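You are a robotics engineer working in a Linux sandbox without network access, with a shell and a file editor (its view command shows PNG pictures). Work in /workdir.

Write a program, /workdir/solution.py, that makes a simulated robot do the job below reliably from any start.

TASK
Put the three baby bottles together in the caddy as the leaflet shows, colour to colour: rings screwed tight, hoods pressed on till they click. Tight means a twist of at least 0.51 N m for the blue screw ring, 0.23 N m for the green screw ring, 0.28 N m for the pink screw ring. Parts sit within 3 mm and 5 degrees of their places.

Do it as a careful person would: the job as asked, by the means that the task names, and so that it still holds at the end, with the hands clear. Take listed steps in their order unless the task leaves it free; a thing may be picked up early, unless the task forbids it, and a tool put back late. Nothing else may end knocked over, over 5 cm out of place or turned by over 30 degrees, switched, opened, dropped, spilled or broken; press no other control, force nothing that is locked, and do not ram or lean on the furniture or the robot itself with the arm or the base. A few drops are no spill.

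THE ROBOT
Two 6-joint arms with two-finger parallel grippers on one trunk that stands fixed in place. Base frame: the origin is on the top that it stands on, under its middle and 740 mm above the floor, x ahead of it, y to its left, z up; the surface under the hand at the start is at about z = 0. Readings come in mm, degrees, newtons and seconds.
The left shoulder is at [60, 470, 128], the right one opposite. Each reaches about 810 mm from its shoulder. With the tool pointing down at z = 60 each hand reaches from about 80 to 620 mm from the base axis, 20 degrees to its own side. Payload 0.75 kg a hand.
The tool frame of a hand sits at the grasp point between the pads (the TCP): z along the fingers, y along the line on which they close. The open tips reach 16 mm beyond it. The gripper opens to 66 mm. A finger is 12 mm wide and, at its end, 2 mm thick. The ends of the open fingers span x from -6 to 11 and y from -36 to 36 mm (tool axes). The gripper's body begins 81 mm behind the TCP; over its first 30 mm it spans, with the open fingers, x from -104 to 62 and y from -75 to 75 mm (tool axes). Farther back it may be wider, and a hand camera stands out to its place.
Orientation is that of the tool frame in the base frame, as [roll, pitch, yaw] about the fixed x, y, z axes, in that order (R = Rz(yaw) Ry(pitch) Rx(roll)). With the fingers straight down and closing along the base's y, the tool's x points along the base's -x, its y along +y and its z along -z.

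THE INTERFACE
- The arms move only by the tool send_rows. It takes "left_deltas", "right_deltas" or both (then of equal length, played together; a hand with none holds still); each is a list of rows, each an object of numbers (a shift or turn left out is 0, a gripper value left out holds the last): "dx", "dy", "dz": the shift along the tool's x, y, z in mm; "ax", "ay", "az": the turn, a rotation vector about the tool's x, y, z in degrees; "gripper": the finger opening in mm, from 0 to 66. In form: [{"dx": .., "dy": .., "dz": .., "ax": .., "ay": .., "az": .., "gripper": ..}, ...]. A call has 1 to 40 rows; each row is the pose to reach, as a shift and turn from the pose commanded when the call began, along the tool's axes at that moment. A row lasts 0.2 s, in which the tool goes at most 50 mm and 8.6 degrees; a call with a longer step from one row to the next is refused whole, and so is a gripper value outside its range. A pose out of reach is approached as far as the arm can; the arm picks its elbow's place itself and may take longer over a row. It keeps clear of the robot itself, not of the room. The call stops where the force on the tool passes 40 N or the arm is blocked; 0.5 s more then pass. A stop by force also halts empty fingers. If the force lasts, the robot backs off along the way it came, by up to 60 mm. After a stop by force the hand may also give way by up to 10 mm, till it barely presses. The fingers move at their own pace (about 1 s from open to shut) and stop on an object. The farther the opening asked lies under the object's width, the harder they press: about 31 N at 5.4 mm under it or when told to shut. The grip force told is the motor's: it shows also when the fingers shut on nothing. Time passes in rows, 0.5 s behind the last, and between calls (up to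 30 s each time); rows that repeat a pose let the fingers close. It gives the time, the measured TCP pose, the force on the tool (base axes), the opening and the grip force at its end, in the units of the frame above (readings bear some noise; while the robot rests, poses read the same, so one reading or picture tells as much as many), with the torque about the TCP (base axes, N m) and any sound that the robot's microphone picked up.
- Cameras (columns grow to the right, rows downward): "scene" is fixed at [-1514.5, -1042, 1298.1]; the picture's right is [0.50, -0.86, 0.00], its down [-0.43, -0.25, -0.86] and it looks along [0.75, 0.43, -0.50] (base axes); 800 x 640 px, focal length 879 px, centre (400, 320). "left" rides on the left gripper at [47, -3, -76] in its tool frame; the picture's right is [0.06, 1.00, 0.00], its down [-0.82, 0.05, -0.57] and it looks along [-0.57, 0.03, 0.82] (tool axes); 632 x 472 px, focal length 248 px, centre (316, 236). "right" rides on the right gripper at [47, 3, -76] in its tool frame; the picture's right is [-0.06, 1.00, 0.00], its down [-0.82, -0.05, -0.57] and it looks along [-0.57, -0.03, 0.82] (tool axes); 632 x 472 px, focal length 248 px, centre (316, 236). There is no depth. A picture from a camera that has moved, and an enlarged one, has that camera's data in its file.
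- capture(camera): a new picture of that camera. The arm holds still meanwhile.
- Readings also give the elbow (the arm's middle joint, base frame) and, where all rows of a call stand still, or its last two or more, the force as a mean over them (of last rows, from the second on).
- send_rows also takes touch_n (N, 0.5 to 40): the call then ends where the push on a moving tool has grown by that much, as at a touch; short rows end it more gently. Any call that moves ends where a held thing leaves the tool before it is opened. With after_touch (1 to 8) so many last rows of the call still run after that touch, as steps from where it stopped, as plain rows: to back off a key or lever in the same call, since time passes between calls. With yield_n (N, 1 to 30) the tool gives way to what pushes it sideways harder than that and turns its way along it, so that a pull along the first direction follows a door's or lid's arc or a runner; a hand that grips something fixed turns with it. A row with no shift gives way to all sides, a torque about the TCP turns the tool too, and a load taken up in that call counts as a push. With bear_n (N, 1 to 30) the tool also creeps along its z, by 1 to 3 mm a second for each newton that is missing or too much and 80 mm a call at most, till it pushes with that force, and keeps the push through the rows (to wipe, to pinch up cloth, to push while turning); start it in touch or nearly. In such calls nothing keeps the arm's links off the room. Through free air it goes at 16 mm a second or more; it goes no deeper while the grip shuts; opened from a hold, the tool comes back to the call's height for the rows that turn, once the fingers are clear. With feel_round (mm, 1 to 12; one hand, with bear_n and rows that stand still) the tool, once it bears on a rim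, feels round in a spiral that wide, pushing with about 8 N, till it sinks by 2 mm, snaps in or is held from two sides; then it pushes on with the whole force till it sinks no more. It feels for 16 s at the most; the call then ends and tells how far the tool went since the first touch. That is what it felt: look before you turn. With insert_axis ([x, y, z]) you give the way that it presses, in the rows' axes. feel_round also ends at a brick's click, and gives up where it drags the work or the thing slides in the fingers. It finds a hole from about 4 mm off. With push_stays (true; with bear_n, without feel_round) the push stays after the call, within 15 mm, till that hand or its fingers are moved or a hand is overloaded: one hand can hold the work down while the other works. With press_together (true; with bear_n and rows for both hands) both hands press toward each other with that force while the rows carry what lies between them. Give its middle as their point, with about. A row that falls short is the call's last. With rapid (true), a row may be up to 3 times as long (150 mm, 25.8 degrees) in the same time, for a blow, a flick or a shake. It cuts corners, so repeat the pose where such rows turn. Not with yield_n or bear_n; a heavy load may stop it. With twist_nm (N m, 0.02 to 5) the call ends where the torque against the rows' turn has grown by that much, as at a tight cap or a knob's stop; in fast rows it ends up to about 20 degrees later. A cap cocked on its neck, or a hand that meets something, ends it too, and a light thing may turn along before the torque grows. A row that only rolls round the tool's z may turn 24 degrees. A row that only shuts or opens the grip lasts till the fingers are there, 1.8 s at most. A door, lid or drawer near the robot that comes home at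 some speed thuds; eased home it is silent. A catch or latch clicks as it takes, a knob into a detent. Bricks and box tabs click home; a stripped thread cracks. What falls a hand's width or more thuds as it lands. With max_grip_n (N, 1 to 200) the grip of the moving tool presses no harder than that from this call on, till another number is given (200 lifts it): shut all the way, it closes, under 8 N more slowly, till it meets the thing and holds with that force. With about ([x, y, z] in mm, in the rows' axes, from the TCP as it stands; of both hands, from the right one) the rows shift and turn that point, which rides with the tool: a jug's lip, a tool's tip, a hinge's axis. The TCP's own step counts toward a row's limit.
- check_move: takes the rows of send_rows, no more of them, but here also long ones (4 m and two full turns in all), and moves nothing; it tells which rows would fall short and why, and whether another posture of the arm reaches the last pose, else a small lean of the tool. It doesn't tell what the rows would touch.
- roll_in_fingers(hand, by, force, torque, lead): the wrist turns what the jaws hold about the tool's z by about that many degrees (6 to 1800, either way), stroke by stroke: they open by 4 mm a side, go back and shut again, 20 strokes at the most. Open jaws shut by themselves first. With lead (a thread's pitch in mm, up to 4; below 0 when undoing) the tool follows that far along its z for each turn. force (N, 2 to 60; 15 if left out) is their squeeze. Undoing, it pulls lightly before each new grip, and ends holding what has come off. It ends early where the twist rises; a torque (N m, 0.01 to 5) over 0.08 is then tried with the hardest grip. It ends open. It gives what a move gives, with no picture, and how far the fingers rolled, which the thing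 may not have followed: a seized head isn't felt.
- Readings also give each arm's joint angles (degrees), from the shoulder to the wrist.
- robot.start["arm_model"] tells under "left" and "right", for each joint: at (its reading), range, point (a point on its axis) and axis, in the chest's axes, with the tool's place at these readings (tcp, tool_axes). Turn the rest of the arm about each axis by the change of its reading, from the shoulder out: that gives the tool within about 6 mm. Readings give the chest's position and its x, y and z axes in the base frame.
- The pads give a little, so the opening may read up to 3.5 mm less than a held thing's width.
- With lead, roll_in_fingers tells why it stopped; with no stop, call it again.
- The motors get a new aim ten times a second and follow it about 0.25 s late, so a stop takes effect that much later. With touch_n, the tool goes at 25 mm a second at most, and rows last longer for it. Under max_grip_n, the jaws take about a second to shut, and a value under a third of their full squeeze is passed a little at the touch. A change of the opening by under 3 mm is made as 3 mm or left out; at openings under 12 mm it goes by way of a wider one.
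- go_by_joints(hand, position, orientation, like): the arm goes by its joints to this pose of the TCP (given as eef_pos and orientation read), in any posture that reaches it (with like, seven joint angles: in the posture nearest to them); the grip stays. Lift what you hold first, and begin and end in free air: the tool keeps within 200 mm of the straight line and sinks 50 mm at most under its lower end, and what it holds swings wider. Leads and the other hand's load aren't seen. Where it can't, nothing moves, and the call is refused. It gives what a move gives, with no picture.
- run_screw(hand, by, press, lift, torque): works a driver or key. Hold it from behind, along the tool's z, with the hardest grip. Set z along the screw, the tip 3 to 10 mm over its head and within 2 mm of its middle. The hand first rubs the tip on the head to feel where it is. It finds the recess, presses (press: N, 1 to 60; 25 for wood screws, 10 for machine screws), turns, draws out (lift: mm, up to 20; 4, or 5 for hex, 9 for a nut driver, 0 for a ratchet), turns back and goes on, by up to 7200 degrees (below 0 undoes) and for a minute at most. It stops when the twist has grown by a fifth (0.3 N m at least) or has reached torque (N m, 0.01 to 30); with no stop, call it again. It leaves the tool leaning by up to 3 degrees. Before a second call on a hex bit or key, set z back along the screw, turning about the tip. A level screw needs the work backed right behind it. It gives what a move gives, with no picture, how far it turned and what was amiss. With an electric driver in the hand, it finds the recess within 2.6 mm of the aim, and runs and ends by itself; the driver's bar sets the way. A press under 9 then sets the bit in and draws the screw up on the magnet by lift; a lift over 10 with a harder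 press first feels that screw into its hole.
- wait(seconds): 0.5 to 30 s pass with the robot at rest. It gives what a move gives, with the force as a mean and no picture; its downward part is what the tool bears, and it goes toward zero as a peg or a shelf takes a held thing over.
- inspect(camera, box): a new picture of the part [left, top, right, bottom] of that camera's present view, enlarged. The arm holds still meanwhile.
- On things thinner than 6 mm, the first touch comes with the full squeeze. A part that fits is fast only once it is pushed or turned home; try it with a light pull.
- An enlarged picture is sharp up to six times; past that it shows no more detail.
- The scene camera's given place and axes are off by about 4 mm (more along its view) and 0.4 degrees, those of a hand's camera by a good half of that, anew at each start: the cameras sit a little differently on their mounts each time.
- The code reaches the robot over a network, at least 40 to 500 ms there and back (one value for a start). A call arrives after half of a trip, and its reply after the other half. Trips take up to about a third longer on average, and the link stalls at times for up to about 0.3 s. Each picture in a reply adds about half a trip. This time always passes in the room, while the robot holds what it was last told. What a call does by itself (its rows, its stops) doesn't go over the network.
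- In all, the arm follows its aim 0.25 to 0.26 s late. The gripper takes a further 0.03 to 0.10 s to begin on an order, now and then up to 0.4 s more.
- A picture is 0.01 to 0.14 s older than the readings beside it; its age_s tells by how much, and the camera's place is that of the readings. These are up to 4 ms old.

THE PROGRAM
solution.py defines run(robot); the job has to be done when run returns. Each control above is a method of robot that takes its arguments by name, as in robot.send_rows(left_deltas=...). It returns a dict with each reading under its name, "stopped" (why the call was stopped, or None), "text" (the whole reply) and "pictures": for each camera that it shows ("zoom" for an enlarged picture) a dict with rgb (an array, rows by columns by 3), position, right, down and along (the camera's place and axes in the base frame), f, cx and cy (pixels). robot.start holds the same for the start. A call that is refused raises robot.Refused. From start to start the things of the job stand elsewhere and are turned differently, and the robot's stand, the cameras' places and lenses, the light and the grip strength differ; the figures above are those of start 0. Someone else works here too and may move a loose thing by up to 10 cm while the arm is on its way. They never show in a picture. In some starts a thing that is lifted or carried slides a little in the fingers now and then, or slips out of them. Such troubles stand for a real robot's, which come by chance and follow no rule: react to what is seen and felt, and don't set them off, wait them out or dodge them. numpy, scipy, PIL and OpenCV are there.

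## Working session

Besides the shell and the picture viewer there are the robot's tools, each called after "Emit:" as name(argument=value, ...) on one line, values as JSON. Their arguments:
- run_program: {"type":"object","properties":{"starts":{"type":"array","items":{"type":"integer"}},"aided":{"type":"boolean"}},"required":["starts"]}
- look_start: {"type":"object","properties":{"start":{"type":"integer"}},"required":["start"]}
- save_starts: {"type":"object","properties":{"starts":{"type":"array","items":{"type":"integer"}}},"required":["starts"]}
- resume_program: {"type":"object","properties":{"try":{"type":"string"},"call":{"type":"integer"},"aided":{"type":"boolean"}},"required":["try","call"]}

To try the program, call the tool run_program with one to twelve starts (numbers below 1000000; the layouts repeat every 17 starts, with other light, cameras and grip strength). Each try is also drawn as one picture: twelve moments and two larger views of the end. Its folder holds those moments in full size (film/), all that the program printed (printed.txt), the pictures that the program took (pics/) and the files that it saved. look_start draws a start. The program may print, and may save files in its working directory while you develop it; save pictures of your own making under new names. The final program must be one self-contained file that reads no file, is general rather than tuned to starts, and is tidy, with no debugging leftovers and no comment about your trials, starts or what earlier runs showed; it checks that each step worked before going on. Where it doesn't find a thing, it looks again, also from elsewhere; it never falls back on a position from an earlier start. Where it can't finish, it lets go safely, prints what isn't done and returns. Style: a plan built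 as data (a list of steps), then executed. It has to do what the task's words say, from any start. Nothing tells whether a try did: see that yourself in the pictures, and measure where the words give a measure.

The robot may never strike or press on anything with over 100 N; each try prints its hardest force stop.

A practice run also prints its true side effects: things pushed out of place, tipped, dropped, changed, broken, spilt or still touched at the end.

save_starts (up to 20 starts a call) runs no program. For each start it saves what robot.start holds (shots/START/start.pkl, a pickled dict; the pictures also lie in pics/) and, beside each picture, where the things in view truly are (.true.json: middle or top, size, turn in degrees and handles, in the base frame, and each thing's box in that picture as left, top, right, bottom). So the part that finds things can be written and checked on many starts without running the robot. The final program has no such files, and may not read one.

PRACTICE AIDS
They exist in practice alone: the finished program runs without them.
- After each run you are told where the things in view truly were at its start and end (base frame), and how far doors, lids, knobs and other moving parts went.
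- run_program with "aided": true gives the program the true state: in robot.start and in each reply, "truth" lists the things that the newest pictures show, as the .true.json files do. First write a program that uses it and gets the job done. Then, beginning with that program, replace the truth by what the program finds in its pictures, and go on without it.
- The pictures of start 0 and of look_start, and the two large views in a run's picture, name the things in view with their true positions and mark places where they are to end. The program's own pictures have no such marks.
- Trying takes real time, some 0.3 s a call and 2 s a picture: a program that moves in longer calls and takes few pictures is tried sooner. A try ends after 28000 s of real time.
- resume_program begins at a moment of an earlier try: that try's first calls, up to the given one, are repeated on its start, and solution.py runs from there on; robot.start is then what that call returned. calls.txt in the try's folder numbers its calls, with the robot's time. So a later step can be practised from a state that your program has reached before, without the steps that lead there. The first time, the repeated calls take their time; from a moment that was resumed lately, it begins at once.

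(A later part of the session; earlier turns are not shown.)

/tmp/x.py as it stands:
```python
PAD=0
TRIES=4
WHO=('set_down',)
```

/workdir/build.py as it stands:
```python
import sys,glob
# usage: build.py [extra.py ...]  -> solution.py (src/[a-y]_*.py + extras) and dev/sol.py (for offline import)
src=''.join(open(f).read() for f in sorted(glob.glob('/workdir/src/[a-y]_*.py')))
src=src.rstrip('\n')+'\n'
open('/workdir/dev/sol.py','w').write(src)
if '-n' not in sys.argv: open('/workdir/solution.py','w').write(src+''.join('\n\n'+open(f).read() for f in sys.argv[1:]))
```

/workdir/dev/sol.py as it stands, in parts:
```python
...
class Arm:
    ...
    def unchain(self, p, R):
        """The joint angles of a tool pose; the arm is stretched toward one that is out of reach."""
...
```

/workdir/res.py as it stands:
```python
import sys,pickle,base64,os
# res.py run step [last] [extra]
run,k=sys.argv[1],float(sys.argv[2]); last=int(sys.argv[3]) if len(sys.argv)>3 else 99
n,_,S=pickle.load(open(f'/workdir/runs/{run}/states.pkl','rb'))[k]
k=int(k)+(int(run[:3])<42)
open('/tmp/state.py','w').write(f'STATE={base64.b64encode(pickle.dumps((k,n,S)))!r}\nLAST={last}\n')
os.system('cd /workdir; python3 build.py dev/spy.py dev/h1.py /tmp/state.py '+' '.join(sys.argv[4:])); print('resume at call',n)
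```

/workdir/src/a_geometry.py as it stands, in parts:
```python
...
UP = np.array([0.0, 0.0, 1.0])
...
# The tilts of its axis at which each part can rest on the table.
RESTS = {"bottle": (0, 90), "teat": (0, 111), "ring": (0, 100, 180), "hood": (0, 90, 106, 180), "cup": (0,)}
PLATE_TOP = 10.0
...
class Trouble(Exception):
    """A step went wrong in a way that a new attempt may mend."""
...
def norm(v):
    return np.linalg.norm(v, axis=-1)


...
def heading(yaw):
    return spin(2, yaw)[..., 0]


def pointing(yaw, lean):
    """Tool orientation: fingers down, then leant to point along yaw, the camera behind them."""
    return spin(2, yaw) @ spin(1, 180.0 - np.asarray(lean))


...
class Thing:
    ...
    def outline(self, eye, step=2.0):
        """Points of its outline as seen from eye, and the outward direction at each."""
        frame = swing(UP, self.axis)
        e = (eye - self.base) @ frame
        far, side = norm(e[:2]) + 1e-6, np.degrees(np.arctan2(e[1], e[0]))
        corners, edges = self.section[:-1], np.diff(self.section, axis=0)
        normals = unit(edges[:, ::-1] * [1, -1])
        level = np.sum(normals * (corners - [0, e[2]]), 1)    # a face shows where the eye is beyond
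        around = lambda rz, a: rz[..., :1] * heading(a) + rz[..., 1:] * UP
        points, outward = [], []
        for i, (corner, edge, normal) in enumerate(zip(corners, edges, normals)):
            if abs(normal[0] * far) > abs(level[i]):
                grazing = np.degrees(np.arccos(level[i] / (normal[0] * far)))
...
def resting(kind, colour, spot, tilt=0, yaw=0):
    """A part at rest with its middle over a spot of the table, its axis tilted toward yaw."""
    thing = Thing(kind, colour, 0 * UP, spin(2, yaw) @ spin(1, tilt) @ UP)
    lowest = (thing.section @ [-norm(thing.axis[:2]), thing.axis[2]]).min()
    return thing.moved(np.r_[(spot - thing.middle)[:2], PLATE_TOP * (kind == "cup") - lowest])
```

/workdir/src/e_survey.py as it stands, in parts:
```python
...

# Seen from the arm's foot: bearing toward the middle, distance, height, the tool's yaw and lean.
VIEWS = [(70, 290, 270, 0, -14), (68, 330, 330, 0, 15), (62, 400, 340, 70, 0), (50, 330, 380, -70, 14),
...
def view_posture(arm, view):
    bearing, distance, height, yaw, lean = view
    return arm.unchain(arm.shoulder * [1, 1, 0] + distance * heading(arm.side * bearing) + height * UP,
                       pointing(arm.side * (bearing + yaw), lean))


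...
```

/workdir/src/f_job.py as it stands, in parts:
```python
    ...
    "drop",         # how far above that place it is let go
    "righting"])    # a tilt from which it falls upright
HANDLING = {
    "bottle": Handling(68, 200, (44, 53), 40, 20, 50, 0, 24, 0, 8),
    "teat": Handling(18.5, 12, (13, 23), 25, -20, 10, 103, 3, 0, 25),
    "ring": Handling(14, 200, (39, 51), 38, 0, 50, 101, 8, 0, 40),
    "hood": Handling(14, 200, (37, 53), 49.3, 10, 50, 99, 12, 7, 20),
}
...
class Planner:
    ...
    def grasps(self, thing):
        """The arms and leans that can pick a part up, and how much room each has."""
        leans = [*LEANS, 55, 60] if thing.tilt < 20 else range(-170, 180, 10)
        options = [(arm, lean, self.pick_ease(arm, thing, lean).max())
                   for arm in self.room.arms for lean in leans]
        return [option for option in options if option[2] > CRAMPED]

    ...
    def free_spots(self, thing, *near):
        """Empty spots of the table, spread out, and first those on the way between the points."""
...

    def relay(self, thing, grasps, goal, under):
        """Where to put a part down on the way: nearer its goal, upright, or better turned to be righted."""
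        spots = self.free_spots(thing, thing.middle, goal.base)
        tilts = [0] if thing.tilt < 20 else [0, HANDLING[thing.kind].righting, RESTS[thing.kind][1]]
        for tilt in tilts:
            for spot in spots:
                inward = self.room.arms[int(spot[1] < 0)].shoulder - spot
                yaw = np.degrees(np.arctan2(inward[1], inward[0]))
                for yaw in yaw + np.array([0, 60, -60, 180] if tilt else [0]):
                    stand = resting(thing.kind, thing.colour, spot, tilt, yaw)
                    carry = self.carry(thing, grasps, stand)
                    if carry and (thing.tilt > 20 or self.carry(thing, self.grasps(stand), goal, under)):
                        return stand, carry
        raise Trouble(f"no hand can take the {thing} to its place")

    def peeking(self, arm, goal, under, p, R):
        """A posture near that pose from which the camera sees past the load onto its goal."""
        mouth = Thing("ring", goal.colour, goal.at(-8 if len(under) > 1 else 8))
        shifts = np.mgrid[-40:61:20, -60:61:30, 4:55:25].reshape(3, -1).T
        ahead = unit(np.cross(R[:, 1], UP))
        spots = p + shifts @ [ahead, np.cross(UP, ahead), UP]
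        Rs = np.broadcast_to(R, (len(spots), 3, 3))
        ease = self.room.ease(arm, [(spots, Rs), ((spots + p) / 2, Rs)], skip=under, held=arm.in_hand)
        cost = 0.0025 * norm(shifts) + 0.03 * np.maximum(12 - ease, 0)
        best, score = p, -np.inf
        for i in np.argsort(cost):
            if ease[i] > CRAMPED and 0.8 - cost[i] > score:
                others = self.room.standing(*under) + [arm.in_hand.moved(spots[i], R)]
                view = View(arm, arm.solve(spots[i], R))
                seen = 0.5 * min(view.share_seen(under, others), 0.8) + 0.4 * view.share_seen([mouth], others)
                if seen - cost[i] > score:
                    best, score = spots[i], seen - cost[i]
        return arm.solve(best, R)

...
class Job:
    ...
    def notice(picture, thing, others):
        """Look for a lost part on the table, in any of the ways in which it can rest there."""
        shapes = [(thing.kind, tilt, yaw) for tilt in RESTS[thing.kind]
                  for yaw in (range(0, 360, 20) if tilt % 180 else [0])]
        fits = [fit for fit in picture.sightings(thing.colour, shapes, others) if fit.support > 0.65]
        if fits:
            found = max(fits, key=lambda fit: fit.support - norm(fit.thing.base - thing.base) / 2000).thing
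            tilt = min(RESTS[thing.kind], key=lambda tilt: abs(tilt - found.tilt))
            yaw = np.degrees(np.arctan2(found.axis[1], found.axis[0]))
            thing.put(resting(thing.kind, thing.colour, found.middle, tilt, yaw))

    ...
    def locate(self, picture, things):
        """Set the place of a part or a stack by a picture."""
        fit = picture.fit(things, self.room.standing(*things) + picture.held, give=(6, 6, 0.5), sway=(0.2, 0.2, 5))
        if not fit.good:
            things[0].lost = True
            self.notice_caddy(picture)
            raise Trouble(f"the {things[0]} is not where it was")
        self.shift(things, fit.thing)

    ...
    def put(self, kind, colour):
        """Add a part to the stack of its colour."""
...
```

```bash
cd /workdir; python3 - <<'E'
import sys; sys.path.insert(0,'dev'); from ed import *
sub('f_job.py',"picture.held, give=(6, 6, 0.5), sway","picture.held, give=(6, 6, 1.5), sway")
sub('f_job.py','''    "righting"])    # a tilt from which it falls upright''','''    "righting"])    # the tilts at which it may be set down to stand it up''')
sub('f_job.py',"24, 0, 8),","24, 0, (0, 8)),")
sub('f_job.py',"103, 3, 0, 25),","103, 3, 0, (0, 25)),")
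sub('f_job.py',"101, 8, 0, 40),","101, 8, 0, (35,)),")
sub('f_job.py',"99, 12, 7, 20),","99, 12, 7, (0, 20)),")
sub('a_geometry.py','"hood": (0, 90, 106, 180)','"hood": (0, 106, 90, 180)')
cut('f_job.py','    def relay(self','    def peeking(','''    def stands(self, thing, spots, tilts):
        """Ways to put a part down on these spots, at these tilts."""
        for tilt, spot in product(tilts, spots):
            inward = self.room.arms[int(spot[1] < 0)].shoulder - spot
            for yaw in (0, 60, -60, 180) if tilt else [0]:
                yield resting(thing.kind, thing.colour, spot, tilt, yaw + bearing(inward))

    def relay(self, thing, grasps, goal, under):
        """Where to put a part down on the way: nearer its goal, upright, or better turned to be righted."""
        spots, righting = self.free_spots(thing, thing.middle, goal.base), HANDLING[thing.kind].righting
        for stand in self.stands(thing, spots, [0] if thing.tilt < 20 else [*righting, RESTS[thing.kind][1]]):
            carry = self.carry(thing, grasps, stand)
            if carry and thing.tilt > 20 and stand.tilt < 60:
                return stand, carry
            if carry:
                onward = self.grasps(stand)
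                if (self.carry(thing, onward, goal, under) if stand.tilt < 60 else
                        any(self.carry(thing, onward, up) for up in self.stands(thing, [stand.middle], righting))):
                    return stand, carry
        raise Trouble(f"no hand can take the {thing} to its place")

''')
sub('a_geometry.py','def pointing(yaw, lean):','''def bearing(v):
    return np.degrees(np.arctan2(v[1], v[0]))


def pointing(yaw, lean):''')
sub('a_geometry.py','norm(e[:2]) + 1e-6, np.degrees(np.arctan2(e[1], e[0]))','norm(e[:2]) + 1e-6, bearing(e)')
sub('f_job.py','''            yaw = np.degrees(np.arctan2(found.axis[1], found.axis[0]))
            thing.put(resting(thing.kind, thing.colour, found.middle, tilt, yaw))''','''            thing.put(resting(thing.kind, thing.colour, found.middle, tilt, bearing(found.axis)))''')
sub('e_survey.py','''    bearing, distance, height, yaw, lean = view
    return arm.unchain(arm.shoulder * [1, 1, 0] + distance * heading(arm.side * bearing) + height * UP,
                       pointing(arm.side * (bearing + yaw), lean))''','''    azimuth, distance, height, yaw, lean = view
    return arm.unchain(arm.shoulder * [1, 1, 0] + distance * heading(arm.side * azimuth) + height * UP,
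                       pointing(arm.side * (azimuth + yaw), lean))''')
sub('e_survey.py',"bearing toward the middle","azimuth toward the middle")
E
echo "PAD=0
TRIES=4
WHO=()" > /tmp/x.py; python3 res.py 055_start162 7.1 8 /tmp/x.py
```

```text
resume at call 305
```

Emit:
resume_program(try="055_start162", call=305, aided=true)

```text
start 162: the program ran to its end; ended at 977 s after 421 calls; force stops 0; side effects: none; picture: runs/058_start162/film.png
truly, at the start (base frame, mm): bottle caddy middle [327.0, -43.0, 17.0], turned -93.0 degrees; blue baby bottle middle [427.0, -244.0, 53.0], turned 98.0 degrees; bottle teat middle [340.0, 215.0, 20.0], turned -154.0 degrees; green baby bottle middle [130.0, -202.0, 53.0], turned -36.0 degrees; bottle teat middle [216.0, 15.0, 20.0], turned 57.0 degrees; pink baby bottle middle [245.0, -244.0, 53.0], turned 32.0 degrees; bottle teat middle [407.0, 417.0, 20.0], turned -174.0 degrees; blue screw ring middle [361.0, 301.0, 8.0], turned 77.0 degrees; blue bottle hood middle [175.0, -81.0, 26.0], turned -27.0 degrees; green screw ring middle [104.0, 271.0, 8.0], turned 130.0 degrees; green bottle hood middle [213.0, -458.0, 26.0], turned -8.0 degrees; pink screw ring middle [295.0, 142.0, 8.0], turned 19.0 degrees; pink bottle hood middle [515.0, -369.0, 26.0], turned -154.0 degrees; baby bottle leaflet middle [580.0, -39.0, 133.0], turned -89.0 degrees
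truly, at the end (base frame, mm): bottle caddy middle [327.0, -43.0, 17.0], turned -93.0 degrees; blue baby bottle middle [333.0, 42.0, 63.0], turned 0.0 degrees; bottle teat middle [327.0, -44.0, 133.0], turned 134.0 degrees; green baby bottle middle [327.0, -43.0, 63.0], turned -58.0 degrees; bottle teat middle [331.0, 41.0, 133.0], turned 62.0 degrees; pink baby bottle middle [322.0, -126.0, 63.0], turned 31.0 degrees; bottle teat middle [322.0, -127.0, 133.0], turned -56.0 degrees; blue screw ring middle [396.0, 240.0, 22.0], turned 138.0 degrees; blue bottle hood middle [175.0, -81.0, 26.0], turned -27.0 degrees; green screw ring middle [104.0, 271.0, 8.0], turned 130.0 degrees; green bottle hood middle [213.0, -458.0, 26.0], turned -8.0 degrees; pink screw ring middle [295.0, 142.0, 8.0], turned 19.0 degrees; pink bottle hood middle [515.0, -369.0, 26.0], turned -154.0 degrees; baby bottle leaflet middle [580.0, -39.0, 133.0], turned -89.0 degrees
4] tilt 101.5 | [395.0, 238.0, 45.0] yaw 140.0 tilt 100
  [711] fit ring see_load sup 0.40 seen 0.66 d [ 0.1 -1.3  0.2] -> [388.7 237.3  36.4] tilt 100.6 | [395.0, 238.0, 45.0] yaw 140.0 tilt 100
  [711] fit ring see_load sup 0.40 seen 0.71 d [ 0.3 -1.3  0.1] -> [388.9 237.3  33.8] tilt 100.8 | [395.0, 238.0, 45.0] yaw 140.0 tilt 100
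  [711] load [388.6 237.7  43.8] tilt 100.4 gap 46.4
  [713] down 3 at [389.6 232.7  35.7] F [ 0.9 -1.5  4.9] | [396.0, 239.0, 36.0] yaw 142.0 tilt 100
  [714] down 3 at [389.1 232.8  25.3] F [-1.   0.9  4.4] | [396.0, 240.0, 25.0] yaw 142.0 tilt 99
  [715] down 1 at [389.6 232.1  22.5] F [ 1.9 -2.6  7.6] | [396.0, 239.0, 23.0] yaw 142.0 tilt 100
  [717] placed blue ring at [390.  240.   23.2] | [396.0, 240.0, 22.0] yaw 138.0 tilt 102
  [720] notice blue ring True [389.6 239.9  23.2] axis [ 0.03  0.98 -0.17] | [396.0, 240.0, 22.0] yaw 138.0 tilt 102
  [720] search blue ring [389.6 239.9  23.2] axis [ 0.03  0.98 -0.17] tilt 100 | [396.0, 240.0, 22.0] yaw 138.0 tilt 102
  [720] relay blue ring tilt 100 to [390. 240.  20.] tilt 35 by left -60
  [723] fit ring locate sup 0.56 seen 1.00 d [ 0.6 -0.8  0.2] -> [390.2 239.1  23.4] tilt 100.0 | [396.0, 240.0, 22.0] yaw 138.0 tilt 102
  [726] fit ring look sup 0.43 seen 1.00 d [-0.1  0.2  0.3] -> [390.1 239.3  23.6] tilt 100.0 | [396.0, 240.0, 22.0] yaw 138.0 tilt 102
  [726] fit ring locate sup 0.43 seen 1.00 d [0.  0.2 0.3] -> [390.2 239.3  23.5] tilt 100.0 | [396.0, 240.0, 22.0] yaw 138.0 tilt 102
TROUBLE 726 the blue ring is not where it was
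TROUBLE the blue ring is not where it was
Traceback (most recent call last):
  File "solution.py", line 1785, in run
    try: getattr(job,action)(*args); break
         ~~~~~~~~~~~~~~~~~~~^^^^^^^
  File "solution.py", line 1518, in put
    self.fetch(kind, stack)
    ~~~~~~~~~~^^^^^^^^^^^^^
  File "solution.py", line 1535, in fetch
    self.pick(arm, thing, lean)
    ~~~~~~~~~^^^^^^^^^^^^^^^^^^
  File "solution.py", line 1725, in w
    r=f(s,*a,**k); x=show(s,r,*a,**k)
  File "solution.py", line 1423, in pick
    self.locate(self.look(arm), [thing])
    ~~~~~~~~~~~^^^^^^^^^^^^^^^^^^^^^^^^^
  File "solution.py", line 1373, in locate
    raise Trouble(f"the {things[0]} is not where it was")
<run_path>.Trouble: the blue ring is not where it was

RESULT 7 calls 726 real 737 ['7@427 blue ring cannot be brought to stand', '7@545 blue ring cannot be brought to stand', '7@665 blue ring cannot be brought to stand', '7@726 blue ring is not where it was']
```

```bash
cd /workdir; grep -v "see_load\|^\.\.\.\.\|^  File\|^    " runs/058_start162/printed.txt | cut -c1-160 | head -50
```

```text
== 7 put ['ring', 'blue'] n=305 real 0
  [309] notice blue ring True [379.1 128.9   8. ] axis [ 0. -0. -1.] | [385.0, 127.0, 8.0] yaw 91.0 tilt 180
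  [309] search blue ring [379.1 128.9   8. ] axis [ 0. -0. -1.] tilt 180 | [385.0, 127.0, 8.0] yaw 91.0 tilt 180
  [309] relay blue ring tilt 180 to [420. 210.  23.] tilt 100 by left -130
  [312] fit ring locate sup 0.76 seen 1.00 d [ 0.2 -3.2  1.8] -> [379.4 125.7   9.8] tilt 180.0 | [385.0, 127.0, 8.0] yaw 91.0 tilt 180
  [315] fit ring locate sup 0.71 seen 1.00 d [0.1 0.1 1.8] -> [379.4 125.8   9.8] tilt 179.9 | [385.0, 127.0, 8.0] yaw 91.0 tilt 180
  [320] picked blue ring left lean -130 gap 46.4 | [385.0, 127.0, 41.0] yaw 91.0 tilt 180
  [324] load [420.6 211.4  43.7] tilt 99.9 gap 46.4
  [326] down 3 at [426.8 213.3  35.2] F [1.5 0.8 4.1] | [426.0, 210.0, 35.0] yaw -128.0 tilt 100
  [327] down 3 at [427.3 212.9  25.9] F [ 2.9 -2.   4.9] | [426.0, 209.0, 25.0] yaw -128.0 tilt 100
  [328] down 2 at [427.2 213.1  23.7] F [ 4.9 -1.2  9. ] | [426.0, 209.0, 23.0] yaw -128.0 tilt 100
  [330] placed blue ring at [420.  210.   23.2] | [405.0, 196.0, 8.0] yaw -140.0 tilt 180
  [333] notice blue ring True [397.2 196.5   8. ] axis [ 0. -0. -1.] | [405.0, 196.0, 8.0] yaw -140.0 tilt 180
  [333] search blue ring [397.2 196.5   8. ] axis [ 0. -0. -1.] tilt 180 | [405.0, 196.0, 8.0] yaw -140.0 tilt 180
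  [333] relay blue ring tilt 180 to [390. 240.  23.] tilt 100 by left -130
  [337] fit ring locate sup 0.56 seen 1.00 d [ 1.8 -1.4  1.5] -> [399.1 195.1   9.5] tilt 179.9 | [405.0, 196.0, 8.0] yaw -140.0 tilt 180
  [340] fit ring locate sup 0.67 seen 1.00 d [0.  0.  1.5] -> [399.1 195.1   9.5] tilt 179.9 | [405.0, 196.0, 8.0] yaw -140.0 tilt 180
  [345] picked blue ring left lean -130 gap 46.4 | [407.0, 197.0, 43.0] yaw -140.0 tilt 180
  [348] load [389.8 236.4  43.3] tilt 100.5 gap 46.4
  [350] down 3 at [389.1 232.2  36.9] F [ 2.6 -2.4  3.9] | [396.0, 239.0, 37.0] yaw -164.0 tilt 100
  [351] down 3 at [389.4 232.   28.9] F [ 2.8 -1.9  5.1] | [396.0, 239.0, 29.0] yaw -163.0 tilt 100
  [352] down 2 at [388.9 232.4  23.3] F [ 3.1 -4.3  6.5] | [395.0, 239.0, 23.0] yaw -163.0 tilt 100
  [354] placed blue ring at [390.  240.   23.2] | [389.0, 272.0, 8.0] yaw -104.0 tilt 180
  [357] notice blue ring True [382.6 273.3   8. ] axis [-0. -0. -1.] | [389.0, 272.0, 8.0] yaw -104.0 tilt 180
  [357] search blue ring [382.6 273.3   8. ] axis [-0. -0. -1.] tilt 180 | [389.0, 272.0, 8.0] yaw -104.0 tilt 180
  [357] relay blue ring tilt 180 to [420. 180.  23.] tilt 100 by left -130
  [360] fit ring locate sup 0.62 seen 1.00 d [-0.8 -2.   1.2] -> [381.8 271.2   9.2] tilt 179.9 | [389.0, 272.0, 8.0] yaw -104.0 tilt 180
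  [363] fit ring locate sup 0.55 seen 1.00 d [-0.  -0.3  1.1] -> [381.8 271.    9.1] tilt 179.9 | [389.0, 272.0, 8.0] yaw -104.0 tilt 180
  [368] picked blue ring left lean -130 gap 47.0 | [388.0, 272.0, 42.0] yaw -104.0 tilt 180
  [372] load [418.9 179.7  44.2] tilt 99.4 gap 47.0
  [374] down 3 at [427.2 182.7  34.9] F [ 2.3 -1.6  4.9] | [426.0, 179.0, 35.0] yaw 82.0 tilt 100
  [375] down 3 at [427.6 182.5  25.9] F [ 3.5 -1.2  5.9] | [427.0, 179.0, 26.0] yaw 81.0 tilt 100
  [376] down 2 at [427.7 182.7  22.5] F [0.3 0.2 6.3] | [426.0, 179.0, 23.0] yaw 81.0 tilt 100
  [378] placed blue ring at [420.  180.   23.2] | [395.0, 173.0, 8.0] yaw 33.0 tilt 180
  [381] notice blue ring True [386.8 172.9   8. ] axis [ 0. -0. -1.] | [395.0, 173.0, 8.0] yaw 33.0 tilt 180
  [381] search blue ring [386.8 172.9   8. ] axis [ 0. -0. -1.] tilt 180 | [395.0, 173.0, 8.0] yaw 33.0 tilt 180
  [381] relay blue ring tilt 180 to [420. 180.  23.] tilt 100 by left -130
  [385] fit ring locate sup 0.68 seen 1.00 d [ 2.  -1.3  1.4] -> [388.8 171.6   9.4] tilt 179.9 | [395.0, 173.0, 8.0] yaw 33.0 tilt 180
  [388] fit ring locate sup 0.60 seen 1.00 d [0.2 0.2 1.5] -> [388.9 171.8   9.5] tilt 179.9 | [395.0, 173.0, 8.0] yaw 33.0 tilt 180
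  [393] picked blue ring left lean -130 gap 47.2 | [395.0, 172.0, 42.0] yaw 32.0 tilt 180
  [397] load [419.  180.   43.4] tilt 99.5 gap 47.2
  [399] down 3 at [427.9 183.4  36.1] F [ 1.9 -1.2  4.9] | [427.0, 180.0, 36.0] yaw 125.0 tilt 100
  [400] down 3 at [427.9 183.   28.1] F [ 4.3 -2.2  5.2] | [427.0, 180.0, 28.0] yaw 125.0 tilt 100
  [401] down 2 at [428.  182.9  23.6] F [ 7.4 -2.9  8.1] | [427.0, 180.0, 23.0] yaw 124.0 tilt 100
  [403] placed blue ring at [420.  180.   23.2] | [398.0, 164.0, 8.0] yaw 168.0 tilt 180
  [406] notice blue ring True [389.9 164.3   8. ] axis [-0. -0. -1.] | [398.0, 164.0, 8.0] yaw 168.0 tilt 180
  [406] search blue ring [389.9 164.3   8. ] axis [-0. -0. -1.] tilt 180 | [398.0, 164.0, 8.0] yaw 168.0 tilt 180
  [406] relay blue ring tilt 180 to [420. 210.  23.] tilt 100 by left -130
  [410] fit ring locate sup 0.75 seen 1.00 d [ 1.9 -1.7  1.6] -> [391.7 162.5   9.6] tilt 180.0 | [398.0, 164.0, 8.0] yaw 168.0 tilt 180
  [413] fit ring locate sup 0.65 seen 1.00 d [-0.1  0.1  1.4] -> [391.6 162.6   9.4] tilt 179.9 | [398.0, 164.0, 8.0] yaw 168.0 tilt 180
```

```bash
cd /workdir; ls; wc -l src/*; cat src/a_geometry.py src/b_arm.py
```

```text
build.py
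dev
mont.py
pics
res.py
runs
shots
solution.py
src
start0
truth.py
  195 src/a_geometry.py
  240 src/b_arm.py
  127 src/c_room.py
  257 src/d_vision.py
  168 src/e_survey.py
  671 src/f_job.py
   36 src/g_plan.py
 1694 total
"""Put three baby bottles together in their caddy.

Both hands first look over the table; those pictures locate the parts and calibrate the arms.
Then the steps of PLAN run in the leaflet's order, each guided and checked by close pictures.
Lengths are in mm, angles in degrees.
"""
from collections import namedtuple
from contextlib import suppress
from itertools import islice, product

import cv2
import numpy as np
from scipy.optimize import least_squares
from scipy.spatial.transform import Rotation

COLOURS = ("blue", "green", "pink")
TIGHT_NM = {"blue": 0.51, "green": 0.23, "pink": 0.28}
UP = np.array([0.0, 0.0, 1.0])

# Every part is round: its section as (radius, height) corners, running anticlockwise.
SECTIONS = {
    "bottle": [(0, 0), (22.3, 0), (24.7, 2.8), (24.7, 82), (17, 93), (17.5, 96), (17.5, 102),
               (17, 105.7), (0, 105.7)],
    "teat": [(0, 0), (13, 0), (13, 2.5), (17, 2.5), (17, 4.8), (12.4, 4.8), (12.4, 17.5),
             (10.8, 20), (5.1, 27.6), (5.1, 35.6), (2.8, 38), (0, 39)],
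    "ring": [(24.3, 0), (24.3, 3.8), (22.2, 4.3), (22.2, 15), (21.2, 16), (13, 16), (13, 14),
             (18.5, 14), (18.5, 0), (24.3, 0)],
    "hood": [(0, 0), (25.6, 0), (25.6, 20), (17.6, 48.6), (16.1, 50.2), (0, 50.2)],
    "cup": [(26, 0), (30, 0), (30, 24), (28, 24), (26, 22), (26, 0)],
}
# The tilts of its axis at which each part can rest on the table.
RESTS = {"bottle": (0, 90), "teat": (0, 111), "ring": (0, 100, 180), "hood": (0, 106, 90, 180), "cup": (0,)}
PLATE_TOP = 10.0
CUP_PITCH = 84.0


class Trouble(Exception):
    """A step went wrong in a way that a new attempt may mend."""


# ---------------------------------------------------------------- geometry

def norm(v):
    return np.linalg.norm(v, axis=-1)


def unit(v):
    return v / np.maximum(norm(v), 1e-9)[..., None]


def spin(axis, degrees):
    """Rotation matrices about x, y or z (0, 1, 2), for one angle or an array of them."""
    angle = np.radians(degrees)
    i, j = (axis + 1) % 3, (axis + 2) % 3
    R = np.zeros(np.shape(angle) + (3, 3))
    R[..., axis, axis] = 1
    R[..., i, i] = R[..., j, j] = np.cos(angle)
    R[..., j, i] = np.sin(angle)
    R[..., i, j] = -np.sin(angle)
    return R


def turn(vector):
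    return Rotation.from_rotvec(vector, degrees=True).as_matrix()


def turn_of(R):
    return Rotation.from_matrix(R).as_rotvec(degrees=True)


def angle_between(a, b):
    return np.degrees(np.arccos(np.clip(np.sum(a * b, -1), -1, 1)))


def swing(a, b):
    """The shortest rotation that takes direction a to direction b."""
    axis = np.cross(a, b)
    return turn(unit(axis if norm(axis) > 1e-9 else np.roll(a, 1)) * angle_between(a, b))


def heading(yaw):
    return spin(2, yaw)[..., 0]


def bearing(v):
    return np.degrees(np.arctan2(v[1], v[0]))


def pointing(yaw, lean):
    """Tool orientation: fingers down, then leant to point along yaw, the camera behind them."""
    return spin(2, yaw) @ spin(1, 180.0 - np.asarray(lean))


def raster(section):
    """A section as a table of true and false, at four cells to the mm and with a blank border."""
    corners = np.round(np.array(section) * 4).astype(np.int32) + [0, 1]
    return cv2.fillPoly(np.zeros(corners.max(0)[::-1] + 2, np.uint8), [corners.astype(np.int32)], 1) > 0


SOLIDS = {kind: raster(section) for kind, section in SECTIONS.items()}


class Thing:
    """A round part, placed by the middle of its underside and its axis."""

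    def __init__(self, kind, colour, base, axis=UP, dent=0 * UP):
        self.kind, self.colour = kind, colour
        self.base, self.axis = np.array(base, float), np.array(axis, float)
        self.dent = dent        # along which way, and by what share, the fingers flatten it
        self.section = np.array(SECTIONS[kind], float)
        self.radius, self.height = self.section.max(0)
        self.lost = self.clicked = False

    def __str__(self):
        return self.kind if self.kind == "teat" else f"{self.colour} {self.kind}"

    def at(self, height):
        return self.base + height * self.axis

    @property
    def middle(self):
        return self.at(self.height / 2)

    @property
    def tilt(self):
        return angle_between(self.axis, UP)

    def put(self, like):
        self.base, self.axis, self.lost = like.base, like.axis, False

    def moved(self, shift, R=np.eye(3), about=0 * UP):
        base = about + R @ (self.base - about) + shift
        return Thing(self.kind, self.colour, base, R @ self.axis, R @ self.dent)

    def hides(self, eye, rays, within=np.inf):
        """Which of the sight lines meet it, before the distance within."""
        size = np.hypot(self.radius, self.height / 2)
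        nearest = rays @ (self.middle - eye)
        near = (norm(eye + nearest[:, None] * rays - self.middle) < size) & (nearest > 0)
        t = nearest[near, None] + np.arange(-size, size, 1.0)
        start = eye - self.base
        z = start @ self.axis + t * (rays[near] @ self.axis)[:, None]
        r = np.sqrt(abs(start @ start + 2 * t * (rays[near] @ start)[:, None] + t * t - z * z))
        solid = SOLIDS[self.kind]
        cell = lambda x, count: np.clip(x, 0, count - 1).astype(int)
        met = solid[cell(4 * z + 1.5, solid.shape[0]), cell(4 * r + 0.5, solid.shape[1])]
        near[near] = (met & (t < np.broadcast_to(within, near.shape)[near, None])).any(1)
        return near

    def outline(self, eye, step=2.0):
        """Points of its outline as seen from eye, and the outward direction at each."""
        frame = swing(UP, self.axis)
        e = (eye - self.base) @ frame
        far, side = norm(e[:2]) + 1e-6, bearing(e)
        corners, edges = self.section[:-1], np.diff(self.section, axis=0)
        normals = unit(edges[:, ::-1] * [1, -1])
        level = np.sum(normals * (corners - [0, e[2]]), 1)    # a face shows where the eye is beyond
        around = lambda rz, a: rz[..., :1] * heading(a) + rz[..., 1:] * UP
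        points, outward = [], []
        for i, (corner, edge, normal) in enumerate(zip(corners, edges, normals)):
            if abs(normal[0] * far) > abs(level[i]):
                grazing = np.degrees(np.arccos(level[i] / (normal[0] * far)))
                start, end = around(self.section[i:i + 2], side + grazing)
                count = max(1, round(norm(np.cross(end - start, unit(start - e))) / step))
                along = corner + (np.arange(count)[:, None] + 0.5) / count * edge
                for angle in (side - grazing, side + grazing):
                    points.append(around(along, angle))
                    outward.append(around(np.tile(normal, (count, 1)), angle))
            if corner[0] > 0 and edges[i - 1] @ normal > 0:
                a = np.linspace(0, 360, int(2 * np.pi * corner[0] / step), endpoint=False)
                shows = [normals[j, 0] * far * np.cos(np.radians(a - side)) > level[j] for j in (i - 1, i)]
                a = a[shows[0] != shows[1]]
                points.append(around(corner, a))
                across = unit(np.cross(heading(a + 90), points[-1] - e))
                outward.append(across * np.sign(np.sum(across * around(normal + normals[i - 1], a), 1))[:, None])
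        points, outward = self.base + np.vstack(points) @ frame.T, np.vstack(outward) @ frame.T
        free = ~self.hides(eye, unit(points + 0.5 * outward - eye))
        points -= np.outer((points - self.base) @ unit(self.dent), self.dent)
        return points[free], outward[free]

    def posts(self):
        """Upright cylinders (x, y, radius, top) that enclose it."""
        if self.tilt > 20:
            return [(*self.at(h)[:2], self.radius + 4, self.at(h)[2] + self.radius)
                    for h in np.linspace(0.15, 0.85, 3) * self.height]
        steps = {"bottle": [(25, 88), (18, 106)], "teat": [(17, 5), (12.5, 22), (6, 39)],
                 "cup": [(48, 0), (30.5, 24)]}.get(self.kind, [(self.radius, self.height)])
        return [(*self.at(h)[:2], r, self.at(h)[2]) for r, h in steps]


def resting(kind, colour, spot, tilt=0, yaw=0):
    """A part at rest with its middle over a spot of the table, its axis tilted toward yaw."""
    thing = Thing(kind, colour, 0 * UP, spin(2, yaw) @ spin(1, tilt) @ UP)
    lowest = (thing.section @ [-norm(thing.axis[:2]), thing.axis[2]]).min()
    return thing.moved(np.r_[(spot - thing.middle)[:2], PLATE_TOP * (kind == "cup") - lowest])

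# ---------------------------------------------------------------- the arms

UPPER_ARM = np.array([59.6, 0.0, 300.0])
FOREARM, HAND = 300.0, 199.8
STRETCH = 602.0         # the wrist is sent no farther from the shoulder, or the elbow may fold through
JOINT_LOW = np.array([-64, -100, 27, -150, 20, -168.0])
JOINT_HIGH = np.array([75.3, 66, 155, 150, 122, 168.0])
JOINT_FRICTION = np.array([0.17, 0.45, 0.2, 0.13, 0.27, 0.22])   # degrees of lag
JOINT_BIAS = np.array([0, 0.3, -0.08, 0, 0, 0])
JOINT_STIFFNESS = np.array([3.7, 4.5, 6.0, 3.0, 1.5, 0.245])    # N m per degree
OPEN = 66.0

# Balls (x, y, z, radius) in the tool frame; a finger's y counts from its pad.
FINGER_BALLS = np.array([(2.5, 1, 11, 5), (-2, 4, 0, 5), (7, 4, 0, 5), (-6, 7, -15, 7),
                         (11, 7, -15, 7), (-9, 10, -30, 10), (14, 10, -30, 10), (-12, 12, -47, 13),
                         (17, 12, -47, 13), (-12, 13, -66, 14), (17, 13, -66, 14)], float)
BODY_BALLS = np.array([(x, y, -91, 16) for x in (-8, 8) for y in (-61, -37, 37, 61)]
                      + [(x, y, -93, 17) for x in (-18, 18) for y in (-14, 14)]
                      + [(x, 0, z, 23) for x in (-55, -90) for z in (-114, -126)]
                      + [(51, 0, -86, 15), (0, 0, -125, 38), (0, 0, -160, 38)], float)


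def hand_balls(gap):
    finger = FINGER_BALLS + [0, gap / 2, 0, 0]
    return np.vstack([finger, finger * [1, -1, 1, 1], BODY_BALLS])


class Arm:
    """One arm. Joint angles are always as the motors read them; poses are the true ones."""

    def __init__(self, robot, name):
        self.robot, self.name = robot, name
        self.side = -1 if name == "left" else 1
        self.shoulder = np.array([60.0, -470.0 * self.side, 128.0])
        self.offset = np.zeros(6)                   # true joint angles less their readings
        self.stand = self.shoulder, np.eye(3)       # the shoulder's true place and turn
        self.wood, self.vividness = None, 1.0       # how its camera shows colours
        self.load = self.in_hand = None             # what it holds, and that in the tool frame
        self.in_step = False                        # whether the robot's commanded pose is known
        self.read(robot.start)
        self.aim = self.goal = self.q
        self.way = np.zeros(6)                      # which way each joint moved last
        self.trim = np.zeros(6)                     # how much more they lag than foreseen
        picture = robot.start["pictures"][name]
        p, R = self.chain(self.q)[:2]
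        axes = np.array([picture[key] for key in ("right", "down", "along")]).T
        self.drawn_mount = R.T @ (picture["position"] - p), turn(turn_of(R.T @ axes))
        self.mount = self.drawn_mount
        self.focal, self.centre = picture["f"], np.array([picture["cx"], picture["cy"]])
        self.pixels = np.shape(picture["rgb"])[:2]

    # -- kinematics, for one posture or an array of them

    def chain(self, q):
        """Tool position and orientation, then a point on each joint's axis and that axis."""
        R1 = spin(2, self.side * q[..., 0])
        R3 = R1 @ spin(1, q[..., 1] + q[..., 2])
        R4 = R3 @ spin(2, self.side * q[..., 3])
        R = R4 @ spin(1, q[..., 4]) @ spin(2, self.side * q[..., 5])
        elbow = self.shoulder + R1 @ spin(1, q[..., 1]) @ UPPER_ARM
        wrist = elbow + FOREARM * R3[..., 2]
        shoulder = np.broadcast_to(self.shoulder, elbow.shape)
        points = np.stack([shoulder, shoulder, elbow, wrist, wrist, wrist], -2)
        axes = np.stack([self.side * R1[..., 2], R1[..., 1], R1[..., 1], self.side * R3[..., 2],
                         R4[..., 1], self.side * R[..., 2]], -2)
        return wrist + HAND * R[..., 2], R, points, axes

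    def unchain(self, p, R):
        """The joint angles of a tool pose; the arm is stretched toward one that is out of reach."""
        w, upper = p - HAND * R[..., 2] - self.shoulder, norm(UPPER_ARM)
        reach = np.clip(norm(w), 50, STRETCH)
        corner = lambda a, b, opposite: np.arccos((a * a + b * b - opposite ** 2) / (2 * a * b))
        up = np.arctan2(norm(w[..., :2]), w[..., 2]) - corner(upper, reach, FOREARM)
        fore = up + np.pi - corner(upper, FOREARM, reach)
        azimuth = np.arctan2(w[..., 1], w[..., 0])
        second = up - np.arctan2(UPPER_ARM[0], UPPER_ARM[2])
        M = np.swapaxes(spin(2, np.degrees(azimuth)) @ spin(1, np.degrees(fore)), -1, -2) @ R
        return np.degrees(np.stack([
            self.side * azimuth, second, fore - second,
            self.side * np.arctan2(M[..., 1, 2], M[..., 0, 2]), np.arccos(np.clip(M[..., 2, 2], -1, 1)),
            self.side * np.arctan2(M[..., 2, 1], -M[..., 2, 0])], -1))

    def torques(self, q, force, at=None):
        """Joint torques (N m) of a force on the tool's point, or on the point at."""
        p, _, points, axes = self.chain(q)
        arms = (p if at is None else at)[..., None, :] - points
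        return np.sum(np.cross(arms, force) * axes, -1) / 1000

    def weight(self, q):
        """Joint torques (N m) of the arm's own weight."""
        p, _, points, _ = self.chain(q)
        ends = points[..., 1, :], points[..., 2, :], points[..., 3, :], p
        return sum(self.torques(q, -9.81 * kg * UP, (a + b) / 2) * (np.arange(6) < joints)
                   for a, b, kg, joints in zip(ends, ends[1:], (1.2, 1.2, 0.9), (2, 3, 6)))

    def pose(self, q=None):
        p, R = self.chain((self.q if q is None else q) + self.offset)[:2]
        return self.stand[0] + (p - self.shoulder) @ self.stand[1].T, self.stand[1] @ R

    def solve(self, p, R):
        return self.unchain(self.shoulder + (p - self.stand[0]) @ self.stand[1],
                            self.stand[1].T @ R) - self.offset

    def camera(self, p, R):
        return p + R @ self.mount[0], R @ self.mount[1]

    def balls(self, q, gap):
        """Centres and radii of balls that enclose the hand and the two links."""
        (p, R), points = self.pose(q), self.chain(q + self.offset)[2]
        hand = hand_balls(gap)
        centres = [p[..., None, :] + hand[:, :3] @ np.swapaxes(R, -1, -2)]
        for a, b in ((3, 2), (2, 1)):
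            start, end = points[..., a:a + 1, :], points[..., b:b + 1, :]
            centres.append(start + (end - start) * np.linspace(0, 1, 6, endpoint=False)[:, None])
        return np.concatenate(centres, -2), np.r_[hand[:, 3], [42] * 12]

    # -- moving

    def read(self, reply):
        reading = lambda key: np.array(reply[f"{self.name}_{key}"], float)
        R = Rotation.from_euler("xyz", reading("orientation"), degrees=True).as_matrix()
        self.q = self.unchain(reading("eef_pos"), R)
        self.force, self.torque = reading("contact_force"), reading("torque")
        self.gap = float(reading("finger_gap"))
        self.heard = str(reply.get("heard") or "")
        self.in_step &= abs(reading("joint angles")[3] - self.q[2]) < 12

    def lead(self, q, way):
        """How far the aim must lie beyond q for joints that move the given way (-1 to 1)."""
        weight = self.weight(q)
        return way * (JOINT_FRICTION + 0.07 * abs(weight)) - 0.11 * weight - JOINT_BIAS + self.trim

    def rows(self, aims, start):
        p0, R0 = self.chain(start)[:2]
        p, R = self.chain(np.array(aims))[:2]
        steps = np.c_[(p - p0) @ R0, turn_of(R0.T @ R)]
        for last, step in zip(steps[:, 3:], steps[1:, 3:]):
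            if norm(step - last) > 180:     # count on beyond half a turn
                step -= 360 * unit(step)
        return [dict(zip(("dx", "dy", "dz", "ax", "ay", "az"), map(float, s))) for s in steps]

    def subdivide(self, path, mm, degrees):
        """The postures after path[0], with more put between so that the tool's steps are short."""
        out = []
        for a, b in zip(path, path[1:]):
            p, R = self.chain(np.linspace(a, b, 9))[:2]
            shift = 8 * norm(np.diff(p, axis=0)).max()
            twist = 8 * norm(turn_of(np.swapaxes(R[:-1], 1, 2) @ R[1:])).max()
            count = int(max(shift / mm, twist / degrees)) + 1
            out += list(np.linspace(a, b, count + 1)[1:])
        return out

    def send(self, aims, gripper=None, **options):
        aims = self.subdivide([self.aim, *aims], 46, 8.2)
        for first in range(0, len(aims), 20):
            part = aims[first:first + 20]
            rows = self.rows(part, self.aim)
            if gripper is not None:
                rows = [dict(row, gripper=float(gripper)) for row in rows]
            reply = self.robot.send_rows(**{f"{self.name}_deltas": rows}, **options)
            self.read(reply)
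            self.aim = part[-1]
            stop = reply["stopped"] or ("out of reach" in reply["text"] and "out of reach")
            if stop:
                self.aim, self.in_step = self.q, False
                raise Trouble(f"the {self.name} hand was stopped: {stop}")

    def bear(self, path, push=0 * UP, **options):
        """Go on from the last goal, wherever the tool is held back, and exert a push (N)."""
        aims = []
        for q in path:
            moving = np.clip(abs(q - self.goal) / 0.04, 0, 1)
            self.way = (1 - moving) * self.way + moving * np.sign(q - self.goal)
            self.goal = q
            aims.append(q + self.lead(q, self.way) + self.torques(q, push) / JOINT_STIFFNESS)
        self.send(aims + aims[-1:], **options)

    def follow(self, path, **options):
        """Go through these postures in free air, and learn from where the joints come to rest."""
        self.goal = self.q
        self.bear(path, **options)
        self.trim = self.trim + 0.6 * np.clip(self.goal - self.q, -1.5, 1.5)
        self.goal = self.q

    def straight(self, p, R, step, start=None):
        """Postures along the straight line to a pose."""
        p0, R0 = start or self.pose()
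        twist = turn_of(R0.T @ R)
        count = int(max(norm(p - p0) / step, norm(twist) / 6)) + 1
        t = np.arange(1, count + 1)[:, None] / count
        return self.solve(p0 + t * (p - p0), R0 @ turn(t * twist))

    def line(self, p, R, step=15):
        path = self.straight(p, R, step)
        if abs(np.diff([self.q, *path], axis=0)).max() > 25:
            raise Trouble(f"the {self.name} wrist would swing round")
        self.follow(path)

    def settle(self, p, R, across=0.8, along=2.0):
        """Go to a pose and correct until the readings agree with it."""
        for _ in range(8):
            now = self.pose()
            if norm((now[0] - p)[:2]) < across and abs(now[0][2] - p[2]) < along and norm(turn_of(R.T @ now[1])) < 2:
                break
            self.line(p, R)

    def grip(self, gap, force=200):
        self.send([self.aim], gripper=gap, max_grip_n=force)

    def relax(self):
        """Stop pushing, and stay where the tool is."""
        self.way, self.goal = np.zeros(6), self.q
        self.bear([self.q])

    def fall_in_step(self):
        """In free air: make the robot's commanded pose known again, as after a stop."""
        if self.in_step:
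            return
        self.trim = self.way = np.zeros(6)
        aim = self.q + self.lead(self.q, 0)
        p, R = self.chain(aim)[:2]
        try:
            self.read(self.robot.go_by_joints(
                hand=self.name, position=p.tolist(), like=np.insert(aim, 2, 0).tolist(),
                orientation=Rotation.from_matrix(R).as_euler("xyz", degrees=True).tolist()))
        except self.robot.Refused:
            return
        self.aim, self.in_step = aim, True

    def allowed(self, path):
        """Ask the robot whether it would follow these postures."""
        path = self.subdivide([self.aim, *path], 60, 20)
        keep = np.unique(np.linspace(0, len(path) - 1, 40).round().astype(int))
        rows = self.rows([path[i] for i in keep], self.aim)
        try:
            return "fall short" not in self.robot.check_move(**{f"{self.name}_deltas": rows})["text"]
        except self.robot.Refused:
            return True
```

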